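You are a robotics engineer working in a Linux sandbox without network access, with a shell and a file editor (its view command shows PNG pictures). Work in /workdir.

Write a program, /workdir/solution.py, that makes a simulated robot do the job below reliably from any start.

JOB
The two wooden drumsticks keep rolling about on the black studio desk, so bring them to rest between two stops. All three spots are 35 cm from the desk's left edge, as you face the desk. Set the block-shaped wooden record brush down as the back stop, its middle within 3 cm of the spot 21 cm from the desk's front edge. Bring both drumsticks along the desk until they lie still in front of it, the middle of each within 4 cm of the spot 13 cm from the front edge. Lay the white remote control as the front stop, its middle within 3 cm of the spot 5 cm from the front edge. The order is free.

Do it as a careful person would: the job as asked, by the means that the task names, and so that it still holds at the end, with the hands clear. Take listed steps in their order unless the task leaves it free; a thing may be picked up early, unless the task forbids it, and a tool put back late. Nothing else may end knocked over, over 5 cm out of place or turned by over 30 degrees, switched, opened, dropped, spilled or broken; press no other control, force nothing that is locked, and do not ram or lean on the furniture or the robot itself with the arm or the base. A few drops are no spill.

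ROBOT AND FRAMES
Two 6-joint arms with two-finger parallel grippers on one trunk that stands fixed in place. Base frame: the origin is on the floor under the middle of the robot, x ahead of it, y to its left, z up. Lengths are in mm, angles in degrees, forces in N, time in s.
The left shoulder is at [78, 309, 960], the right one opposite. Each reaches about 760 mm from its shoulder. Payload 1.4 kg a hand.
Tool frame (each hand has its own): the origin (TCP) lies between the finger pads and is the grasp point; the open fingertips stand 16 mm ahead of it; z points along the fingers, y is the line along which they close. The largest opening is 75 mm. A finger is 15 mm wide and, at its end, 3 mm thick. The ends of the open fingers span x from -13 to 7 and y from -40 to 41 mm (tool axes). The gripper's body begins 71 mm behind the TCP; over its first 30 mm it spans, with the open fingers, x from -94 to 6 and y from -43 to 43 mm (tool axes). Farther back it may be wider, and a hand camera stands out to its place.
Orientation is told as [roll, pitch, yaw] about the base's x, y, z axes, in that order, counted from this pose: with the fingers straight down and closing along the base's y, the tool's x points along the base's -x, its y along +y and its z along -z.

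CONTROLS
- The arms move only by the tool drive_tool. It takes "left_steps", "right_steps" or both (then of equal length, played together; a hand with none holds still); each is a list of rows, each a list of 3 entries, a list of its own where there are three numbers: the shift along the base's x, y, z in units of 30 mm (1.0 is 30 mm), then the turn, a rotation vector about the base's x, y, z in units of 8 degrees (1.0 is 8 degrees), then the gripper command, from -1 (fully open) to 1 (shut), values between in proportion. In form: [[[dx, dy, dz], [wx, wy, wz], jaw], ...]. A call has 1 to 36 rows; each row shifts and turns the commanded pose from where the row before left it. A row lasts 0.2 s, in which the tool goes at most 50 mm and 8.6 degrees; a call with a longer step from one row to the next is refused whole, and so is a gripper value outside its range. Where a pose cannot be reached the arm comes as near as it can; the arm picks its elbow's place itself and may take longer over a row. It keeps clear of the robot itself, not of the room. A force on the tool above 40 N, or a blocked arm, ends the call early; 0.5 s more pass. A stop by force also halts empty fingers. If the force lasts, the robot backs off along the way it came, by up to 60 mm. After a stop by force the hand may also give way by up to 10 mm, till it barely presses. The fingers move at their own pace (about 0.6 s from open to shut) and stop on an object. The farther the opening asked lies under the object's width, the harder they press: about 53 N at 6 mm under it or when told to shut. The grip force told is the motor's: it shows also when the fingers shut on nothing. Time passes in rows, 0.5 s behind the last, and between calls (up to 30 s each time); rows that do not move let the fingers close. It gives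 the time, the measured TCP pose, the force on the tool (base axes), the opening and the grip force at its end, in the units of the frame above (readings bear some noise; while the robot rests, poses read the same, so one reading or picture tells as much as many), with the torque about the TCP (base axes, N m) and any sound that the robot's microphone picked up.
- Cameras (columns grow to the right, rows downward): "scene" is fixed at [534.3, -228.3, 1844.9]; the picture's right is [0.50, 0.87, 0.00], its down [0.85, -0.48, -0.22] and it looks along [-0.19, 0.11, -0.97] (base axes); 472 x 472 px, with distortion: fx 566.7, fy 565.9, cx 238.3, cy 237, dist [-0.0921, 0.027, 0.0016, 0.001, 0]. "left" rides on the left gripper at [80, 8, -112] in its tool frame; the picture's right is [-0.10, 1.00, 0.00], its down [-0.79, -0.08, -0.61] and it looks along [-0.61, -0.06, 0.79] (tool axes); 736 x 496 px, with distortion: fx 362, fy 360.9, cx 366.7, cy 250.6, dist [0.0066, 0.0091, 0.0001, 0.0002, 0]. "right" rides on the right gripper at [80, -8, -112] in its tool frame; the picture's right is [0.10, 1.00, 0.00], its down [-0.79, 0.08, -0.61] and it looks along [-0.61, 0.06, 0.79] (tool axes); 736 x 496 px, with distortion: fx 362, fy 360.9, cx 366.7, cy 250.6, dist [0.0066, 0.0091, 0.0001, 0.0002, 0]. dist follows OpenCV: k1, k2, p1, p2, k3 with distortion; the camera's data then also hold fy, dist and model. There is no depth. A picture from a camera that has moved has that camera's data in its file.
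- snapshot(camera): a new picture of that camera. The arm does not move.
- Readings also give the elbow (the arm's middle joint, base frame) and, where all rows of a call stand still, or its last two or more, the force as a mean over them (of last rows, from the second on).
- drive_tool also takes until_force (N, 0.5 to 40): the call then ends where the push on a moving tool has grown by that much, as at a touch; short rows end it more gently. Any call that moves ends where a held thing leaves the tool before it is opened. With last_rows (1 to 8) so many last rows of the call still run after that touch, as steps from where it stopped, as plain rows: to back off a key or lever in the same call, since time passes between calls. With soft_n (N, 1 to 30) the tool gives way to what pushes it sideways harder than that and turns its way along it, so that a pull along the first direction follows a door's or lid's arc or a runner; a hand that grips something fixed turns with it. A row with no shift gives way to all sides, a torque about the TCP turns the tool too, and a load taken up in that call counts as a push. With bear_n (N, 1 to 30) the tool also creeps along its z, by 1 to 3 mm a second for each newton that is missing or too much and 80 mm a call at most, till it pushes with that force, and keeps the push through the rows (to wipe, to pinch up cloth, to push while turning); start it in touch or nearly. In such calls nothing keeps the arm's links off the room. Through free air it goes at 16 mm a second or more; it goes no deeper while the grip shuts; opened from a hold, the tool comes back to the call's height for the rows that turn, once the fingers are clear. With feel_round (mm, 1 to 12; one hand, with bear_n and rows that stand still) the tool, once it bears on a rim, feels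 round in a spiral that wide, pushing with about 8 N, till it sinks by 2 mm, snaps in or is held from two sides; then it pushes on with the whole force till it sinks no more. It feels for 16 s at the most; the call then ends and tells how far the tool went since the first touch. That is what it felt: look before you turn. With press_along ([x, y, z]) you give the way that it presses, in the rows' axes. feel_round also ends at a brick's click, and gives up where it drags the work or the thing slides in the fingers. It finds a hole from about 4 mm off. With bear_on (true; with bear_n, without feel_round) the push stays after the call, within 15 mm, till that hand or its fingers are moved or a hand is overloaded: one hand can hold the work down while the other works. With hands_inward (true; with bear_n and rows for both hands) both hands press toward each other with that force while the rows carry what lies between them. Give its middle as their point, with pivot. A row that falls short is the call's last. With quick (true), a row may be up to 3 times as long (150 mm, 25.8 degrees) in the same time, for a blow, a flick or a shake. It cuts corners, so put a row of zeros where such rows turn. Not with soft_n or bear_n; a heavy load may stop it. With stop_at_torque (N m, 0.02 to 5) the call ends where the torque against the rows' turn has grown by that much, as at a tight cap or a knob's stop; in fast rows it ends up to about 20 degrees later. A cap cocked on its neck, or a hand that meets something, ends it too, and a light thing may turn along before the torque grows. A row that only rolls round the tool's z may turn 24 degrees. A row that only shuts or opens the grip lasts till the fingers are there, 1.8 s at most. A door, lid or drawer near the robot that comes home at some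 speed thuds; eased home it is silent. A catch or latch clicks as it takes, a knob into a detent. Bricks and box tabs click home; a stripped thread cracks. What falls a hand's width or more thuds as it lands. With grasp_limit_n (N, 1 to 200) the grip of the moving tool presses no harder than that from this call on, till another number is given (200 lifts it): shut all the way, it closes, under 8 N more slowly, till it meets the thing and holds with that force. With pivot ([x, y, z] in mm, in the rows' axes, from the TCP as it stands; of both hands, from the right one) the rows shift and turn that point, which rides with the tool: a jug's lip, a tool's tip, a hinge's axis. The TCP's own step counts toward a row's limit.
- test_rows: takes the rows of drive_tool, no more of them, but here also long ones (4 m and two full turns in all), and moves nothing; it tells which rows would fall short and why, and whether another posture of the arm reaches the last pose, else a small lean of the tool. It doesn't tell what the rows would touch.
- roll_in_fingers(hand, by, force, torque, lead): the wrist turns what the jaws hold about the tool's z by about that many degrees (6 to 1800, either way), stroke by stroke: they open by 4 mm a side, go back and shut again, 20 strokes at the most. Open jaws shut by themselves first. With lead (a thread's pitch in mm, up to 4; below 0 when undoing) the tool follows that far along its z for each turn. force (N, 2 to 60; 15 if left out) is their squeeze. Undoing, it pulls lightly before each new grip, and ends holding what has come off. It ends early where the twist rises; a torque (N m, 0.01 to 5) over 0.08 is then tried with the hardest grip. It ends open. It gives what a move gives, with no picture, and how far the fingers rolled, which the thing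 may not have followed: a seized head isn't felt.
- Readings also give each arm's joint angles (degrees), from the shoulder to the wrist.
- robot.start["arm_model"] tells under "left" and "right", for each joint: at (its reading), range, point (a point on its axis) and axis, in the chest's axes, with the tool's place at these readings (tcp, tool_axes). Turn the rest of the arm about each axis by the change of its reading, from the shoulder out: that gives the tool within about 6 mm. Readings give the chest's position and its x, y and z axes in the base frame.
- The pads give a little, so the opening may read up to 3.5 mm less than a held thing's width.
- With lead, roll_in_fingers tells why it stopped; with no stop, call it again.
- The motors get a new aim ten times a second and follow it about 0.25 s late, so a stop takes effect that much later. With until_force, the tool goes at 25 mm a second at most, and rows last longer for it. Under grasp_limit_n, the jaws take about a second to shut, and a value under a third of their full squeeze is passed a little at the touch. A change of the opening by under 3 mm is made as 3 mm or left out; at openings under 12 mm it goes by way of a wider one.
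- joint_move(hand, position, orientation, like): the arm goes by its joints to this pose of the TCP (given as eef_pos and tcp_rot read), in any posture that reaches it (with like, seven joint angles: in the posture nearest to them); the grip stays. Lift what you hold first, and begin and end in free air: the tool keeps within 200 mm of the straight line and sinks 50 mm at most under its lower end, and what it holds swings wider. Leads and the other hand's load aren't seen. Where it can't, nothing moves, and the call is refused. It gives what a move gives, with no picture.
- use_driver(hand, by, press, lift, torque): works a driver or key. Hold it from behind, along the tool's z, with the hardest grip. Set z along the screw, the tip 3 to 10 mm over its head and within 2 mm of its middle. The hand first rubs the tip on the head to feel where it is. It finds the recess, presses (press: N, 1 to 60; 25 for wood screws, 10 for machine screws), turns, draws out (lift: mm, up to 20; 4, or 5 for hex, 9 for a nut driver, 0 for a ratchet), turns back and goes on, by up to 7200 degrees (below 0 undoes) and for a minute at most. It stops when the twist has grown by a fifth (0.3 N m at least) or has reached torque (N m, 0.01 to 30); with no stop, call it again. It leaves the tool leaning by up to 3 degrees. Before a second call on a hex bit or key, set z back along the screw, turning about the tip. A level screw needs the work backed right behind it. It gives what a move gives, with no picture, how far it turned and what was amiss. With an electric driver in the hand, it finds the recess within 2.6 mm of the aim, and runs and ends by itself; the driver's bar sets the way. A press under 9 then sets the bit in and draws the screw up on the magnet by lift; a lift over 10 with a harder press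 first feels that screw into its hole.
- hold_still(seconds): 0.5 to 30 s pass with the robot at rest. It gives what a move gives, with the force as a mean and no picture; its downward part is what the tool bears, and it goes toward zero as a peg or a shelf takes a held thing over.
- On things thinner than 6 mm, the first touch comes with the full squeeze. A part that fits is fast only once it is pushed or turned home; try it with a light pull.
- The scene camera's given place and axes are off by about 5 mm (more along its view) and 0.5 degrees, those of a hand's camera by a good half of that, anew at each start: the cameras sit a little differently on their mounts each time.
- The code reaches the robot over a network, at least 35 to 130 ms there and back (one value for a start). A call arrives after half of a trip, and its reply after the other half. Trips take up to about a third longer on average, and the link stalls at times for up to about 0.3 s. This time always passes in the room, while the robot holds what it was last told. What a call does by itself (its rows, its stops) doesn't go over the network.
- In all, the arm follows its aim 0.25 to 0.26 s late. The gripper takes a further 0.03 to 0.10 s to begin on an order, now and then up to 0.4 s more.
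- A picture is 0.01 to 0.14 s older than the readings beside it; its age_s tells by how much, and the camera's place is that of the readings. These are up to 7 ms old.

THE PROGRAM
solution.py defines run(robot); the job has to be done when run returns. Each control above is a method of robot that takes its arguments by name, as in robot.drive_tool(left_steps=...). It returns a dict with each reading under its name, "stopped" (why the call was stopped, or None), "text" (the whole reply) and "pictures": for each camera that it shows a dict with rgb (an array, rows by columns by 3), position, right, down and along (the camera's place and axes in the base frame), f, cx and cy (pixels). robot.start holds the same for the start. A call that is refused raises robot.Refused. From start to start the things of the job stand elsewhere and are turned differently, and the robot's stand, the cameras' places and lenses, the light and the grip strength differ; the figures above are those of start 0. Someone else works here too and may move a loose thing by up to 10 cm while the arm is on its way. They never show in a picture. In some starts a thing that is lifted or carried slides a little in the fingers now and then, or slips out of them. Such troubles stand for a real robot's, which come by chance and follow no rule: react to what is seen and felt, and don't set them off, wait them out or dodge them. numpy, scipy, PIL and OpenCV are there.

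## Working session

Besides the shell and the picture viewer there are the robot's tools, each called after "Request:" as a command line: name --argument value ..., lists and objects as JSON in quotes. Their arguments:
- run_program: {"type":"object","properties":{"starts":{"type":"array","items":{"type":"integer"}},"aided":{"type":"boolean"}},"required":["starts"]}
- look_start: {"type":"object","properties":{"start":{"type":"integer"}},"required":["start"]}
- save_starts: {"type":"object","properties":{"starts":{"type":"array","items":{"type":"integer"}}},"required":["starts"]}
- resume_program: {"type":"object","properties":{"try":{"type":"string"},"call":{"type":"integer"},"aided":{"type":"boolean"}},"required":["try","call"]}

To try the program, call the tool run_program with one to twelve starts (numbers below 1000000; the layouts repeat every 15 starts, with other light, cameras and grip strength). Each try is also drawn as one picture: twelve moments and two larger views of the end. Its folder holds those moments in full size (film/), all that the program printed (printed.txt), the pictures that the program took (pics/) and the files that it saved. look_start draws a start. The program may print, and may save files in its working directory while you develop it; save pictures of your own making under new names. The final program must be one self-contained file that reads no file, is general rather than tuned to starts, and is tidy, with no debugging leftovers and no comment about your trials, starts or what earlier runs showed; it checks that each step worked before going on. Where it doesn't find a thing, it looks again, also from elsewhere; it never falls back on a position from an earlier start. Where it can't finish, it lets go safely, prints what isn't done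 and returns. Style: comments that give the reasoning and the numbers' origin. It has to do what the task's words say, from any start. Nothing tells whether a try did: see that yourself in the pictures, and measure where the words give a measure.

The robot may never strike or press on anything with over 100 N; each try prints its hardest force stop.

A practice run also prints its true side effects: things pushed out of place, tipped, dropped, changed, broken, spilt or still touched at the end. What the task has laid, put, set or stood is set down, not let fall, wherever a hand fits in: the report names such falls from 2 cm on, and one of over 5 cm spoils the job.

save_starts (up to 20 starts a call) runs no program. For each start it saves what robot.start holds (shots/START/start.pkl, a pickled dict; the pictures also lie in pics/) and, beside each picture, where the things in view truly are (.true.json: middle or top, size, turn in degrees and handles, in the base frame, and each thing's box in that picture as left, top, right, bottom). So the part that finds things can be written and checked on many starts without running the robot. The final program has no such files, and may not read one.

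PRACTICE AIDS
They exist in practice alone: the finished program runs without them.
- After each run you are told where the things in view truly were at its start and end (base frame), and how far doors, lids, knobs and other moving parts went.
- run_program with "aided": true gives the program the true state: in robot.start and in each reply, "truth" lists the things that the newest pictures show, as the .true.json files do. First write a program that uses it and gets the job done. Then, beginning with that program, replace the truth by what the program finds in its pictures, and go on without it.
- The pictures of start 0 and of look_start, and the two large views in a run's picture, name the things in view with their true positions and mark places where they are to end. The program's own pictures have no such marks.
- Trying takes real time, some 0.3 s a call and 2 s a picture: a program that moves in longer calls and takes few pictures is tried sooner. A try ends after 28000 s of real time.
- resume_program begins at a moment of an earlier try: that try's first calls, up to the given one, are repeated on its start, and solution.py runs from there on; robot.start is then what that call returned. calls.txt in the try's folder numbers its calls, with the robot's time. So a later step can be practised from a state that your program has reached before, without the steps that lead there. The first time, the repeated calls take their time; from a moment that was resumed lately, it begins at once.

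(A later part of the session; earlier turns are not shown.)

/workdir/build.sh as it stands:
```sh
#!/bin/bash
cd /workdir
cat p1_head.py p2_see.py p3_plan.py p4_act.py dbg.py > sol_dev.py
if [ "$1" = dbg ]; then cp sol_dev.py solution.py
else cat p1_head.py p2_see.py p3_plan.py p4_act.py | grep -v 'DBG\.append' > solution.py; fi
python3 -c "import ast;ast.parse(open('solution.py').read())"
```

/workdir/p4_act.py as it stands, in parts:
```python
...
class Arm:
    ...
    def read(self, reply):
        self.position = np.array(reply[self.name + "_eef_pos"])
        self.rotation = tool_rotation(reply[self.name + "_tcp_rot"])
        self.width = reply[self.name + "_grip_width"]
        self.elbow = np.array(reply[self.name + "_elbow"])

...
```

```bash
cd /workdir && cat p3_plan.py
```

```text
# ---------------------------------------------------------------- planning

def tool_rotation(roll_pitch_yaw):
    """The tool's axes for an orientation as the readings tell it."""
    fingers_down = Rotation.from_euler("y", 180, degrees=True)
    return Rotation.from_euler("xyz", roll_pitch_yaw, degrees=True) * fingers_down


def unit(vectors):
    return vectors / np.linalg.norm(vectors, axis=-1, keepdims=True)


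class Grasp(NamedTuple):
    """How a hand takes a thing by its long sides.  As arrays, the fields stand for many grasps."""
    side: float     # LEFT or RIGHT
    flip: float     # 0 or -180 degrees: at which end of the thing the hand's camera is
    tilt: float     # degrees about the closing line: more reach, and the pads still lie flat
    shift: float    # mm from the thing's middle, along it
    lean: float     # degrees about the thing's length: yet more reach, but the thing tips with it

    def tool(self, pose, back=0.0):
        """The TCP's place and axes: fingertips on the desk, or drawn back to that height."""
        zero = np.zeros_like(self.tilt)
        rotation = (Rotation.from_euler("z", pose[2])
                    * Rotation.from_rotvec(np.stack([self.lean, zero, zero], -1), degrees=True)
                    * tool_rotation(np.stack([zero, self.tilt, self.flip], -1)))
        x, y, z = (rotation.apply(axis) for axis in np.eye(3))
        # The fingertips stand 16 mm ahead of the TCP, span -13 to 7 mm along its x and, open
        # for the brush, stand 30 mm to either side.
        height = DESK_Z + (np.maximum(13 * x, -7 * x) + 30 * np.abs(y) - 16 * z)[..., 2:]
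        middle = pose[:2] + np.multiply.outer(self.shift, axes(pose[2])[0])
        return np.concatenate([middle, height], -1) + back * z / z[..., 2:], rotation

    def held(self, position, rotation):
        """The pose of the thing that a tool at this place holds."""
        closing = rotation.apply([0, 1, 0])
        angle = np.arctan2(-closing[0], closing[1]) - np.radians(self.flip)
        angle = (angle + np.pi / 2) % (2 * np.pi) - np.pi / 2
        return np.array([*(position[:2] - self.shift * axes(angle)[0]), angle])

    def strain(self, pose, back=0.0):
        """How near the arm is to its limits there: 0 at ease, 1 at the last safe pose.

        The lengths are those of robot.start["arm_model"]: upper arm 264, forearm 252, and 74 on
        to where the last two axes cross.  The limits leave room for the corrections on the way.
        """
        position, rotation = self.tool(pose, back)
        x, z = rotation.apply([1, 0, 0]), rotation.apply([0, 0, 1])
        crossing = position - 166.5 * z - 44 * x - [60, 0, 960]
        crossing[..., 1] -= 300 * self.side
        outward = unit(crossing * [1, 1, 0])
        normal = np.cross([0, 0, 1], outward)
        link = unit(z - normal * np.sum(z * normal, -1, keepdims=True))
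        wrist = crossing - 74 * link - 20 * outward
        reach = np.linalg.norm(wrist, axis=-1)
        forearm = np.arcsin(wrist[..., 2] / reach) - np.arccos(
            np.clip((252 ** 2 + reach ** 2 - 264 ** 2) / (2 * 252 * reach), -1, 1))
        bend = np.degrees(forearm - np.arctan2(link[..., 2], np.sum(link * outward, -1)))
        roll = np.degrees(np.arccos(np.sum(x * np.cross(normal, link), -1).clip(-1, 1)))
        # The arm ends at 516 mm of reach, 102 degrees of bend and 118 degrees of roll.
        return np.maximum.reduce([(reach - 420) / 82, (bend - 75) / 23, (roll - 85) / 25, 0 * reach])


def grasp_table(kind):
    """The grasps to choose from, one to a row.

    The tilts end where the gripper's camera or its body would come down to the brush's height;
    for a stick sooner, since the hand tilts on while it slides one.  Only the brush is tall
    enough for a leaning grasp.
    """
    if kind is STICK:
        return grid([LEFT, RIGHT], [0, -180], np.arange(-24, 17, 4), spread(100, 50), [0])
    leans = [0, -7, -14] if kind is BRUSH else [0]
    return grid([LEFT, RIGHT], [0, -180], np.arange(-32, 25, 4), spread(20, 10), leans)


class Move(NamedTuple):
    thing: Thing
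    others: list
    grasp: Grasp
    way: list       # poses, from where the thing is to where it is to be
    over: float     # the height of what it has to be carried over


def finger_room(desk, thing, shift, others):
    """How far each finger may stand off the thing's left and right side: half the gap there."""
    signs = np.array([1, -1])
    sides = placed(thing.pose, grid([shift], signs * thing.kind.width / 2))
    # A fingertip that goes down in front of the desk could catch on its edge as it closes, and
    # the desk's own gear begins 260 mm from that edge.
    depths = desk.measure(sides)[:, 0]
    room = np.clip(np.minimum(depths - 3, 260 - depths), 5, FINGER_ROOM)
    for other in others:
        along, across = relative(thing.pose, placed(other.pose, other.outline())).T
        beside = np.outer(signs, across[np.abs(along - shift) < 20])
        gaps = np.min(beside, 1, where=beside > 0, initial=np.inf) - thing.kind.width / 2
        # A finger is 3 mm thick at its tip and grows by a quarter of a mm for each mm above it.
        room = np.minimum(room, (gaps - 3 - other.kind.height / 4) / 2)
    return np.maximum(room, -1.5)       # at the least, the tip goes between two that touch


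def span(kind, start, end):
    """How far the thing's ends go, at most, between two poses."""
    return np.linalg.norm(end[:2] - start[:2]) + abs(end[2] - start[2]) * kind.length / 2


def ways(desk, start, goal):
    """Ways to the goal: lengthways, across to the goal's depth and lengthways again; or straight."""
    depth = desk.measure(goal[:2])[0]
    rightward = -axes(desk.corner[2])[1]
    for pull in (0, 50, -50, 100, -100, 150, 225, 300):
        pulled = start + [*(pull * rightward), 0]
        yield [start, pulled, desk.pose(depth, desk.measure(pulled[:2])[1]), goal]
    yield [start, goal]


def plan_move(desk, thing, others, goal, failed):
    """The easiest move of a thing to a goal, or None.  Grasps that have failed count as harder."""
    kind, outline = thing.kind, thing.outline()
    if any(other.distance(placed(goal, outline)).min() < MARGIN for other in others):
        return None

    table = grasp_table(kind)
    grasps = Grasp(*table.T)
    shifts = np.unique(grasps.shift)
    room = np.array([[finger_room(desk, Thing(kind, pose), shift, others).min()
                      for pose in (thing.pose, goal)] for shift in shifts])
    room = room[np.searchsorted(shifts, grasps.shift)]
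    effort = ((grasps.tilt / 20) ** 2 + 0.6 * np.abs(grasps.lean) + 1.5 * np.abs(grasps.shift) / shifts.max()
              + np.maximum(7 - room, 0).sum(1) / 2 + np.where(room[:, 1] < 3, np.inf, 0))
    for grasp in failed:
        effort += 1.5 * (np.abs(table - grasp) <= [0, 0, 8, 0, 0]).all(1)
    at_ends = np.maximum.reduce([grasps.strain(pose, back)
                                 for pose in (thing.pose, goal) for back in (0, HOVER)])
    if at_ends.min() > 1:
        return None

    best, best_cost = None, np.inf
    for way in ways(desk, thing.pose, goal):
        legs = list(zip(way, way[1:]))
        poses = np.concatenate([np.linspace(a, b, int(span(kind, a, b) / 8) + 2) for a, b in legs])
        over, tight = 0.0, 0.0
        for other in others:
            gaps = other.distance(placed(poses, outline)).min(1)
            # A thing that starts close to another may leave it, but not come closer.
            if gaps.min() < min(MARGIN, gaps[0] - 1):
                over = max(over, other.kind.height)
            tight = max(tight, min(2 * MARGIN, gaps[0]) - gaps.min())
        if over and kind is STICK:
            continue
        strain = np.maximum.reduce([at_ends] + [grasps.strain(pose, over) for pose in way])
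        costs = np.where(strain > 1, np.inf, effort + 3 * strain ** 2)
        costs += over / 4 + min(tight, MARGIN) / 4 + sum(span(kind, a, b) for a, b in legs) / 200
        if kind is STICK and len(legs) == 1:
            costs += 1          # a stick that arrives lengthways has no reason to roll on
        if costs.min() < best_cost:
            best, best_cost = Move(thing, others, Grasp(*table[costs.argmin()]), way, over), costs.min()
    return best


def shortfall(desk):
    """How far short of the spots to aim: the brush's is at the end of the arms' reach.

    It takes up half of the stops' tolerance at the most, and is the same for all three spots.
    """
    grasps = Grasp(*grasp_table(BRUSH).T)
    for short in range(5, 15, 2):
        strain = grasps.strain(desk.pose(BRUSH.from_front - short, FROM_LEFT), HOVER)
        if strain[grasps.lean == 0].min() < 0.87:
            return short
    return 15


def lies_at(thing, goal):
    along, across = np.abs(relative(goal, thing.pose[:2]))
    turn = abs(np.degrees(half_turn(thing.pose[2] - goal[2])))
    if thing.kind is STICK:     # closely across, since the other stick has to pass it
        return along < 15 and across < 7 and turn < 2.5
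    return np.hypot(along, across) < 11 and turn < 7


def open_goals(desk, things):
    """What is left to do, in the order back stop, sticks, front stop: {index: goal}."""
    short = shortfall(desk)
    goals = {i: desk.pose(thing.kind.from_front - short, FROM_LEFT) for i, thing in enumerate(things)}
    sticks = [i for i, thing in enumerate(things) if thing.kind is STICK]
    if len(sticks) == 2 and all(np.linalg.norm(things[i].pose[:2] - goals[i][:2]) < 26
                                and abs(half_turn(things[i].pose[2] - goals[i][2])) < 0.1
                                for i in sticks):
        for i in sticks:
            del goals[i]
    else:
        # The stick farther back gets the back place, unless one already lies in the other's.
        places = [desk.pose(STICK.from_front - short + behind, FROM_LEFT)
                  for behind in (STICK_SPACING / 2, -STICK_SPACING / 2)]
        goals.update(max((list(zip(sticks, order)) for order in (places, places[::-1])),
                         key=lambda pairs: sum(lies_at(things[i], goal) for i, goal in pairs)))
    return goals


def choose_move(desk, things, first, failed):
    """The next move and, if it only clears the way, the kind of thing that it is for; or None."""
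    goals = open_goals(desk, things)
    todo = [i for i, goal in goals.items() if not lies_at(things[i], goal)]

    def plan(scene, i, goal):
        return plan_move(desk, scene[i], scene[:i] + scene[i + 1:], goal, failed[scene[i].kind])

    # Things are put aside only on the stretch of desk which the job uses anyway.
    left_end = FROM_LEFT - STICK.length / 2
    asides = [(i, desk.pose(depth, from_left)) for i, thing in enumerate(things)
              for depth, from_left in grid(np.linspace(REMOTE.from_front, BRUSH.from_front - 15, 6),
                                           np.arange(left_end + thing.kind.length / 2, 720, 30))]
    asides.sort(key=lambda aside: span(things[aside[0]].kind, things[aside[0]].pose, aside[1]))

    for i in sorted(todo, key=lambda i: things[i].kind is not first):
        move = plan(things, i, goals[i])
        if move:
            return move, None
        # Another thing is in the way, or no one arm reaches both ends: look for one move, of
        # this thing or another, after which it can be done.
        for j, pose in [(j, goal) for j, goal in goals.items() if j != i] + asides:
            after = things[:j] + [Thing(things[j].kind, pose)] + things[j + 1:]
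            move = plan(after, i, goals[i]) and plan(things, j, pose)
            if move:
                return move, things[i].kind
    return None
```

```bash
cd /workdir && cat p4_act.py
```

```text
# ---------------------------------------------------------------- acting

class Mishap(Exception):
    """A step did not work.  The hand lets go, and the desk is looked at again."""


class Arm:
    """One arm.  Its joints are soft, so it is steered by its readings rather than by its aim."""

    def __init__(self, robot, side):
        self.robot, self.name = robot, "left" if side == LEFT else "right"
        # Beside the shoulder, where the arm hides no part of the desk from the scene camera.
        place, yaw = ([165, 360, 1000], 30) if side == LEFT else ([165, -400, 1000], -45)
        self.parking = np.array(place, float), tool_rotation([0, 0, yaw])
        self.shoulder = np.array([78, 309 * side, 960])
        self.read(robot.start)
        self.aim = self.position, self.rotation
        self.opening = self.width

    def read(self, reply):
        self.position = np.array(reply[self.name + "_eef_pos"])
        self.rotation = tool_rotation(reply[self.name + "_tcp_rot"])
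        self.width = reply[self.name + "_grip_width"]
        self.elbow = np.array(reply[self.name + "_elbow"])

    def drive(self, position, rotation, step=30):
        """Take the aim there in a straight line, that many mm a row."""
        shift = position - self.aim[0]
        turn = np.degrees((rotation * self.aim[1].inv()).as_rotvec())
        rows = max(np.linalg.norm(shift) / step, np.linalg.norm(turn) / min(8, step / 4))
        rows = int(np.clip(np.ceil(rows), 1, 36))
        row = [(shift / rows / 30).tolist(), (turn / rows / 8).tolist(),
               float(np.clip(1 - 2 * self.opening / 75, -1, 1))]
        try:
            reply = self.robot.drive_tool(**{self.name + "_steps": [row] * rows},
                                          grasp_limit_n=GRIP_FORCE)
        except self.robot.Refused as refusal:
            raise Mishap(f"the {self.name} arm refused to move: {refusal}") from refusal
        self.read(reply)
        if reply["stopped"]:
            self.aim = self.position, self.rotation
            raise Mishap(f"the {self.name} arm was stopped: {reply['stopped']}")
        self.aim = position, rotation

    def rise(self, height):
        self.drive(self.aim[0] + [0, 0, height], self.aim[1], step=5)

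    def jaws(self, opening):
        self.opening = opening
        self.drive(*self.aim)

    def holds(self, kind):
        return -4.5 < self.width - kind.width < 3.5      # the pads give by up to 3.5 mm

    def check_grip(self, kind):
        if not self.holds(kind):
            raise Mishap(f"the fingers stand {self.width:.0f} mm apart, not on the {kind.name}")

    def settle(self, position, rotation, level=False):
        """Shift and yaw the aim by what is missing, till the readings agree with that pose.

        It has to be close only along the closing line.  With level, the aim keeps its height,
        since the fingertips are on the desk.
        """
        # The joints stick and then slip a little too far, so later corrections are held back.
        for share in (1, 0.8, 0.7, 0.7, 0.7, 0.7, 0):
            missing = (position - self.position) * [1, 1, not level]
            yaw = (rotation * self.rotation.inv()).as_rotvec()[2]
            sideways = abs(missing @ rotation.apply([0, 1, 0]))
            if sideways < 2.2 and np.linalg.norm(missing) < 6 and abs(yaw) < np.radians(0.7):
                return
            aim = self.aim[0] + share * missing
            aim[2] = max(aim[2], position[2] - 14)      # any lower would be to press on something
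            # Friction and sag account for up to 20 mm; with more, something holds the arm back.
            if not share or np.linalg.norm(aim - position) > 35:
                break
            yaw_ahead = (self.aim[1] * rotation.inv()).as_rotvec()[2] + share * yaw
            self.drive(aim, Rotation.from_euler("z", yaw_ahead) * rotation, step=10)
        if np.linalg.norm(missing) > 12:
            raise Mishap(f"the {self.name} hand stays {np.linalg.norm(missing):.0f} mm off its aim")

    def touch_down(self, expected):
        """Go down till the desk stops the hand; tell how far over the expected height that is.

        The arm gives way by 2 mm for each newton, so 7 mm too low is a light touch.  What the hand
        has not followed is taken back and 3 mm more, which the joints' friction holds: fingertips
        that press on the desk would drag the hand aside as they move.
        """
        trailing = min(self.position[2] - self.aim[0][2], 8)     # as much as friction explains
        self.rise(expected - 7 - trailing - self.aim[0][2])
        self.rise(self.position[2] + 3 - trailing - self.aim[0][2])
        return self.position[2] - expected

    def go_up(self):
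        """Go straight up till the fingers clear the tallest of the things."""
        height = max(DESK_Z + BRUSH.height + HOVER - self.position[2], 10)
        self.drive(self.position + [0, 0, height], self.aim[1], step=10)

    def park(self):
        if np.linalg.norm(self.aim[0] - self.parking[0]) > 1:
            try:
                self.drive(*self.parking)
            except Mishap:
                self.go_up()
                self.drive(*self.parking, step=15)

    def limbs(self):
        """The arm as rods (end, end, radius) that enclose it."""
        wrist, hand, camera, fingers = self.position + self.rotation.apply(
            [[-44, 0, -240], [-44, 0, -110], [80, 0, -112], [-10, 0, -10]])
        return [(self.shoulder, self.elbow, 60), (self.elbow, wrist, 55), (wrist, hand, 62),
                (hand, camera, 40), (hand, fingers, 30)]

    def picture(self):
        """The hand camera's picture, with the fingers and the gripper's body marked as hidden."""
        picture = self.robot.snapshot(camera=self.name)["pictures"][self.name]
        hidden = np.zeros(picture["rgb"].shape[:2], np.uint8)
        finger = np.concatenate([grid([-15, 9], [-2, 5], [18]), grid([-60, 9], [-2, 27], [-72])])
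        for sign in (1, -1):
            corners = (finger + [0, self.width / 2, 0]) * [1, sign, 1]
            pixels = project(picture, self.position + self.rotation.apply(corners))
            cv2.fillConvexPoly(hidden, cv2.convexHull(pixels.astype(np.int32)), 1)
        hidden[int(project(picture, self.position + self.rotation.apply([9, 0, -68]))[1]):] = 1
        return {**picture, "hidden": hidden > 0}


def beside(pose, other):
    """What takes a stick's pose square onto another one's line: (x, y, turn)."""
    across = axes(other[2])[1]
    return np.array([*(across * ((other[:2] - pose[:2]) @ across)), half_turn(other[2] - pose[2])])


class Job:
    def __init__(self, robot):
        self.robot = robot
        self.arms = {side: Arm(robot, side) for side in (LEFT, RIGHT)}
        self.desk = None
        self.things = []                     # as they were last seen
        self.camera_error = np.zeros(3)
        self.failed = defaultdict(list)      # for each kind of thing, the grasps that went wrong

    def scene(self):
        """The scene camera's picture, with the arms marked as hidden."""
        picture = self.robot.snapshot(camera="scene")["pictures"]["scene"]
        picture = {**picture, "position": picture["position"] - self.camera_error}
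        hidden = np.zeros(picture["rgb"].shape[:2], np.uint8)
        for arm in self.arms.values():
            for *ends, radius in arm.limbs():
                pixels = project(picture, np.array(ends)).astype(int).tolist()
                distance = np.linalg.norm(ends - picture["position"], axis=1).min()
                cv2.line(hidden, *pixels, 1, int(2 * radius * picture["f"] / distance))
        return {**picture, "hidden": hidden > 0}

    def views(self):
        """Pictures of the desk, each taken only if those before it were not enough."""
        for arm in self.arms.values():
            arm.park()
        yield self.scene()
        self.robot.hold_still(seconds=1)
        yield self.scene()
        for side, y in ((LEFT, 200), (LEFT, 50), (RIGHT, -100), (RIGHT, -300), (RIGHT, -500)):
            arm = self.arms[side]
            arm.opening = 75
            arm.drive(np.array([420.0, y, 930]), tool_rotation([0, 0, 0]))
            picture = arm.picture()
            arm.park()
            yield picture

    def survey(self):
        """The things that can be found, in the order of the job: brush, sticks from the back, remote."""
        blocks, sticks = {}, []
        for picture in self.views():
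            if self.desk is None:
                front = find_front_edge(picture)
                self.desk = None if front is None else find_desk(picture, front)
                if self.desk is None:
                    continue
            for kind in (REMOTE, BRUSH):      # in this order, since the remote could pass for both
                if kind not in blocks:
                    pose = find_block(picture, kind, self.desk, blocks.values())
                    if pose is not None:
                        blocks[kind] = Thing(kind, pose)
            found = [pose for pose, play in find_sticks(picture, self.desk) if play < 10][:2]
            sticks = max(sticks, found, key=len)
            if len(sticks) == 2 and len(blocks) == 2:
                break
        things = [*blocks.values(), *(Thing(STICK, pose) for pose in sticks)]
        things.sort(key=lambda thing: (-thing.kind.from_front, -thing.pose[0]))
        self.things = [Thing(kind, np.array([*pose[:2], pose[2] % np.pi])) for kind, pose in things]
        return self.things

    def look_closely(self, arm, move, offset):
        """How far from its pose plus that offset the hand's camera has the thing: along, across, turn."""
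        kind, expected = move.thing.kind, move.thing.pose + offset
        picture = arm.picture()
        if kind is STICK:
            # The ends are out of sight, and the sticks look alike: take the match that accounts
            # for all the lines in view.
            known = [expected] + [other.pose + offset for other in move.others if other.kind is STICK]
            under = np.array([*(expected[:2] + move.grasp.shift * axes(expected[2])[0]), expected[2]])
            lines = [pose for pose, _ in find_sticks(picture, self.desk, under)]

            def misfit(change):
                moved = [pose + [*change[:2], 0] for pose in known]
                return np.hypot(*change[:2]) / 2 + sum(
                    min(np.hypot(*beside(pose, line)[:2]) for pose in moved) for line in lines)

            change = min((beside(expected, line) for line in lines), key=misfit, default=None)
        else:
            pose = find_block_closely(picture, kind, expected)
            change = None if pose is None else pose - expected
        # The hand is up to 6 degrees off its readings; twice that is no such error.
        if change is None or abs(change[2]) > np.radians(12):
            raise Mishap(f"the hand's camera does not find the {kind.name} where it was")
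        return (*relative(expected, (expected + change)[:2]), change[2])

    def line_up(self, arm, move, within):
        """Bring the open fingers just over the thing, unless it lies more than so many mm aside.

        Return the offset: where the hand's camera has the thing, less where the scene camera has
        it.  That takes up the errors of the scene camera and of the arm's readings alike.
        """
        (kind, pose), grasp = move.thing, move.grasp
        lengthways, sideways = axes(pose[2])
        arm.opening = kind.width + finger_room(self.desk, move.thing, grasp.shift, move.others).sum()
        arm.drive(*grasp.tool(pose, HOVER))
        along, across, turn = self.look_closely(arm, move, np.zeros(3))
        if abs(across) > within or abs(along) > within + 20:
            raise Mishap(f"the {kind.name} is no longer where it was seen")
        # Lengthways the slanted view is no truer than the scene camera, so it counts half.
        offset = np.array([*(along / 2 * lengthways + across * sideways), turn])

        # The hand's error of angle counts less from close by, and a thing still on the move shows.
        # Lengthways this look is of no use: the edge of the hand's shadow can pass for an end.
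        arm.settle(*grasp.tool(pose + offset, kind.height + 10))
        _, across, turn = self.look_closely(arm, move, offset)
        if abs(across) > 7:
            raise Mishap(f"the {kind.name} is moving")
        return offset + [*(across * sideways), turn]

    def gauge(self):
        """Find the scene camera's error along x by a close look at the remote or the brush.

        The far spot is near the end of the arms' reach, so the plan has to know where it truly is.
        """
        things = self.survey()
        for attempt in range(4):
            moves = [plan_move(self.desk, thing, things[:i] + things[i + 1:], thing.pose, [])
                     for i, thing in enumerate(things) if thing.kind is not STICK]
            moves = [move for move in moves if move]
            if not moves:
                return
            move = moves[-1 - attempt % len(moves)]
            arm = self.arms[move.grasp.side]
            try:
                offset = self.line_up(arm, move, 35)[0]
            except Mishap:
                offset = None
            self.back_off(arm, move)
            things = self.survey()
            if offset is not None and any(
                    thing.kind is move.thing.kind and span(thing.kind, thing.pose, move.thing.pose) < 4
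                    for thing in things):
                self.camera_error[0] -= offset
                self.desk = Desk(self.desk.corner + [offset, 0, 0])
                return

    def take(self, arm, move):
        """Grip the thing where it lies; return the offset of the close look and the desk's height."""
        (kind, pose), grasp = move.thing, move.grasp
        # The arms' own errors come to some 15 mm; if that was too strict once, allow more.
        offset = self.line_up(arm, move, min(15 + 4 * len(self.failed[kind]), 35))
        room = finger_room(self.desk, move.thing, grasp.shift, move.others)
        between = pose + offset + [*(axes(pose[2])[1] * (room[0] - room[1]) / 2), 0]
        for back in (kind.height + 10, 5):
            arm.settle(*grasp.tool(between, back))
        ground = arm.touch_down(grasp.tool(between)[0][2])
        if ground > 11:
            raise Mishap("a finger has come down on something")
        arm.jaws(0)
        arm.check_grip(kind)
        return offset, ground

    def watch(self, move, expected):
        """Check that nothing else has been moved, and tell where a held stick truly is."""
        picture = self.scene()
        for other in move.others:
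            if other.kind is not STICK:
                rest = [Thing(move.thing.kind, expected), *(t for t in move.others if t is not other)]
                pose = find_block(picture, other.kind, self.desk, rest)
                if pose is not None and np.linalg.norm(pose[:2] - other.pose[:2]) > 20:
                    raise Mishap(f"the {other.kind.name} has been moved")
        seen = expected
        for pose, play in find_sticks(picture, self.desk, known=move.others):
            change = beside(expected, pose)
            if move.thing.kind is not STICK or np.hypot(*change[:2]) > 20 or abs(change[2]) > 0.2:
                raise Mishap("a drumstick has moved")
            seen = expected + change
            if play < 6:
                seen[:2] = pose[:2]
        return seen

    def bring(self, arm, move, offset, ground):
        """Slide a stick along the desk, or carry a block just over it, and set it down."""
        kind, grasp = move.thing.kind, move.grasp
        stations = [move.way[0]]
        for start, end in zip(move.way, move.way[1:]):
            stations.extend(np.linspace(start, end, int(np.ceil(span(kind, start, end) / 90)) + 1)[1:])

        def go(pose, lift=0, tilt=0):
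            position, rotation = grasp._replace(tilt=grasp.tilt + tilt).tool(pose + offset)
            arm.settle(position + [0, 0, ground + lift], rotation, level=kind is STICK)
            arm.check_grip(kind)

        if kind is STICK:
            # The hand's height wanders by 3 mm on the way.  It tilts on by a degree or so at each
            # stretch, which is more than that at the stick's end: so the stick stays on the desk.
            tilts = np.linspace(2, 6, len(stations)) * (1 if grasp.tilt > 0 else -1)
            for station, tilt in zip(stations[1:] + stations[-1:], tilts):
                # One degree of yaw is 4 mm at the stick's ends, so the scene camera steers.
                held = grasp.held(arm.position, arm.rotation)
                offset = held - self.watch(move, held - offset)
                go(station, tilt=tilt)
        else:
            for station in stations:
                go(station, move.over + CARRY)
                self.watch(move, station)
            go(stations[-1], 5)
        arm.touch_down(grasp.tool(stations[-1])[0][2] + ground)

    def let_go(self, arm, move):
        """Open the fingers as far as there is room, and draw them straight back."""
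        kind, grasp = move.thing.kind, move.grasp
        room = finger_room(self.desk, Thing(kind, move.way[-1]), grasp.shift, move.others)
        held = grasp.held(arm.position, arm.rotation)
        arm.jaws(kind.width + 2 * room.min())
        # A rising hand trails its aim towards the robot, by about 3 mm.
        arm.drive(grasp.tool(held, HOVER + 10)[0] + [3, 0, 0], arm.aim[1], step=10)

    def back_off(self, arm, move):
        """Set down what is surely still held, open a little and go up.

        Fingers that have lost the remote must not go down again: they would press its keys.
        """
        if arm.opening == 0:
            with suppress(Mishap):
                arm.jaws(0)     # lasts till the fingers have stopped
                if arm.holds(move.thing.kind):
                    arm.touch_down(move.grasp.tool(move.way[0])[0][2])
            with suppress(Mishap):
                arm.jaws(min(arm.width + 14, 75) if arm.width > 5 else 1)
        with suppress(Mishap):
            arm.go_up()

    def work(self):
        """Move things till all lie at their spots, or no move is left."""
        self.gauge()
        first = None
        for _ in range(MOST_MOVES):
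            things = self.survey()
            choice = choose_move(self.desk, things, first, self.failed) if things else None
            if choice is None:
                # A stick may still be rolling: done is only what looks the same after a wait.
                self.robot.hold_still(seconds=3)
                again = self.survey()
                if len(again) == len(things) and all(
                        np.linalg.norm(a.pose[:2] - b.pose[:2]) < 4 for a, b in zip(things, again)):
                    return
                continue
            move, first = choice
            arm = self.arms[move.grasp.side]
            try:
                self.bring(arm, move, *self.take(arm, move))
                self.let_go(arm, move)
            except Mishap as mishap:
                print(f"Moving the {move.thing.kind.name}: {mishap}; looking again.")
                self.failed[move.thing.kind].append(move.grasp)
                self.back_off(arm, move)
        self.survey()

    def report(self):
        for kind, number in ((BRUSH, 1), (STICK, 2), (REMOTE, 1)):
            poses = [thing.pose for thing in self.things if thing.kind is kind]
            if len(poses) < number:
                print(f"Not done: {number - len(poses)} {kind.name} not found.")
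            for pose in poses:
                off = np.linalg.norm(self.desk.measure(pose[:2]) - [kind.from_front, FROM_LEFT])
                verdict = "Done" if off <= kind.tolerance else "Not done"
                print(f"{verdict}: {kind.name} {off:.0f} mm from its spot.")


def run(robot):
    job = Job(robot)
    try:
        job.work()
    except Mishap as mishap:     # only an empty hand on its way to look can end up here
        print(f"Giving up: {mishap}.")
    job.report()
```

```bash
cd /workdir && python3 - <<'E'
import re
s=open('p4_act.py').read()
s=s.replace("""        return -4.5 < self.width - kind.width < 3.5      # the pads give by up to 3.5 mm
""","""        # The pads give by up to 3.5 mm, and a lean of 14 degrees adds a quarter of the height.
        return -4.5 < self.width - kind.width < kind.height / 4
""")
s=s.replace("""        if abs(across) > within or abs(along) > within + 20:
""","""        if abs(across) > within or abs(along) > 38:      # any farther, a finger is off the end
""")
open('p4_act.py','w').write(s)
s=open('p3_plan.py').read()
s=s.replace("""    return np.hypot(along, across) < 11 and turn < 7
""","""    return np.hypot(along / 16, across / 11) < 1 and turn < 7
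""")
open('p3_plan.py','w').write(s)
E
./build.sh dbg; grep -n "lean" solution.py | head -20; cat t_mc.py; time python3 t_mc.py 0 150 | tail -20
```

```text
404:    lean: float     # degrees about the thing's length: yet more reach, but the thing tips with it
410:                    * Rotation.from_rotvec(np.stack([self.lean, zero, zero], -1), degrees=True)
454:    enough for a leaning grasp.
458:    leans = [0, -7, -14] if kind is BRUSH else [0]
459:    return grid([LEFT, RIGHT], [0, -180], np.arange(-32, 25, 4), spread(20, 10), leans)
514:    effort = ((grasps.tilt / 20) ** 2 + 0.6 * np.abs(grasps.lean) + 1.5 * np.abs(grasps.shift) / shifts.max()
554:        if strain[grasps.lean == 0].min() < 0.87:
667:        # The pads give by up to 3.5 mm, and a lean of 14 degrees adds a quarter of the height.
import sys; from t_plan import *
from multiprocessing import Pool
def case(k):
    rng=np.random.default_rng(k); s=k%15
    d,T=load(s); desk=S.Desk(np.array([351,296+T['dy'],0.]))
    things=[S.Thing(S.BRUSH,P(T['brush']))]+[S.Thing(S.STICK,P(t)) for t in T['sticks']]+[S.Thing(S.REMOTE,P(T['remote']))]
    i=[0,0,1,2,3][rng.integers(5)]
    for _ in range(200):
        a=rng.uniform(0,6.283); p=things[i].pose+[*(S.axes(a)[0]*rng.uniform(50,100)),rng.normal()*0.07]
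        o=S.placed(p,things[i].outline()); m=desk.measure(o)
        if m[:,0].min()>0 and m[:,0].max()<268 and m[:,1].min()>5 and not ((m[:,0]>119)&(m[:,1]<124)).any() and all(t.distance(o).min()>4 for j,t in enumerate(things) if j!=i): break
    else: return k,i,None,0
    things[i]=S.Thing(things[i].kind,p)
    return k,i,[show(t.pose) for t in things],sim(desk,things,len(sys.argv)==2,d)
if __name__=='__main__':
    if len(sys.argv)==2: print(case(int(sys.argv[1]))); sys.exit()
    with Pool(2) as Q:
        R=Q.map(case,range(int(sys.argv[1]),int(sys.argv[2])),1)
    for r in R:
        if r[3]<0 or r[3]>7: print(r)
    print(np.unique([r[3] for r in R],return_counts=True))
(array([3, 4, 5, 6]), array([  2, 103,  38,   7]))
real	0m53.955s
user	1m45.006s
sys	0m0.366s
```

```bash
cd /workdir && cat dbg.py lg.sh; nproc
```

```text
# ---- development logging (not part of the final program)
import pickle, time, traceback
_LOG = open("log.txt", "w") if __name__ != "sol_dev" else None
_DATA = []
class _D(list):
    def append(self, x):
        if _LOG: _w("    .", x[0], round(float(x[1]), 2))
        else: list.append(self, x)
DBG = _D()
np.set_printoptions(precision=1, suppress=True, linewidth=220)
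def _w(*a): print(*a, file=_LOG, flush=True)
def _p(p):
    return None if p is None else f"({p[0]:.1f},{p[1]:.1f},{np.degrees(p[2]):.1f})"
_last = [""]
def _tr(r):
    t = r.get("truth")
    if not isinstance(t, list): return ""
    s = " ".join(f"{x['name'][:4]}{[round(v) for v in x['centre']]}{x['yaw'] % 180:.0f}" + (f"/t{x['tilt']}" if x.get("tilt") else "")
                 for x in t if x["name"] in ("drumstick", "velvet brush", "remote control"))
    return s
class _R:
    def __init__(s, r): s.r = r; s.start = r.start; s.Refused = r.Refused; s.n = 0; s.pics = 0
    def __getattr__(s, k):
        def f(**a):
            s.n += 1
            r = getattr(s.r, k)(**a)
            if k == "snapshot":
                s.pics += 1
                _w(f"  #{s.n} snap{s.pics}", a["camera"], _tr(r))
            if r.get("stopped"): _w("  STOP", r["text"][:600])
            s.last = r
            return r
        return f
def _wrap(owner, name, show):
    f = getattr(owner, name) if isinstance(owner, type) else owner[name]
    def g(*a, **k):
        try:
            r = f(*a, **k)
        except Mishap as e:
            _w("  MISHAP in", name, e); raise
        show(r, *a, **k)
        return r
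    if isinstance(owner, type): setattr(owner, name, g)
    else: owner[name] = g
_run = run
def run(robot):
    G = globals(); R = _R(robot)
    _wrap(Arm, "drive", lambda r, s, *a, **k: _w(f"  #{R.n} t{R.last['t']:.0f}", s.name[0], s.position, "lag", s.position - s.aim[0],
          np.degrees((s.rotation * s.aim[1].inv()).as_rotvec()), "w", s.width, "F", np.round(R.last[s.name + "_force"]).astype(int)))
    _wrap(Arm, "touch_down", lambda r, s, e: _w("  touch", round(r, 1)))
    _wrap(Arm, "picture", lambda r, s: _DATA.append(("hand", R.n, r)))
    _wrap(Job, "scene", lambda r, s: _DATA.append(("scene", R.n, r)))
    _wrap(Job, "survey", lambda r, s: _w("SURVEY", _p(s.desk.corner) if s.desk else None, *[t.kind.name[:4] + _p(t.pose) for t in r]))
    _wrap(Job, "look_closely", lambda r, s, arm, m, o: _w("  CLOSE", _p(r)))
    _wrap(Job, "watch", lambda r, s, m, e: _w("  WATCH", _p(e), "->", _p(r)))
    _wrap(G, "choose_move", lambda r, *a: _w("MOVE", r and (r[0].thing.kind.name, np.array(r[0].grasp), [_p(p) for p in r[0].way], r[0].over, r[1] and r[1].name)))
    for n in ("find_block", "find_block_closely", "find_sticks"):
        _wrap(G, n, lambda r, p, *a, n=n, **k: _DATA.append((n, R.n, a[:2] if n == "find_block" else a, r)))
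    t0 = time.time()
    try:
        _run(R)
    except Exception:
        traceback.print_exc(); _w(traceback.format_exc())
    _w("END calls", R.n, "pics", R.pics, "real", round(time.time() - t0))
    pickle.dump([tuple(tuple(x) if hasattr(x, "_fields") else [tuple(y) if hasattr(y, "_fields") else y for y in x] if isinstance(x, tuple) else x for x in d) for d in _DATA], open("data.pkl", "wb"))
#!/bin/bash
# short log of a run: lg.sh prefix
for f in runs/$1*; do echo "== $f $(tail -1 $f/log.txt)"; grep -E "^MOVE|MISHAP|Traceback|Error" $f/log.txt | sed -e "s/array(//; s/'//g" | cut -c1-${2:-170}; done
2
```

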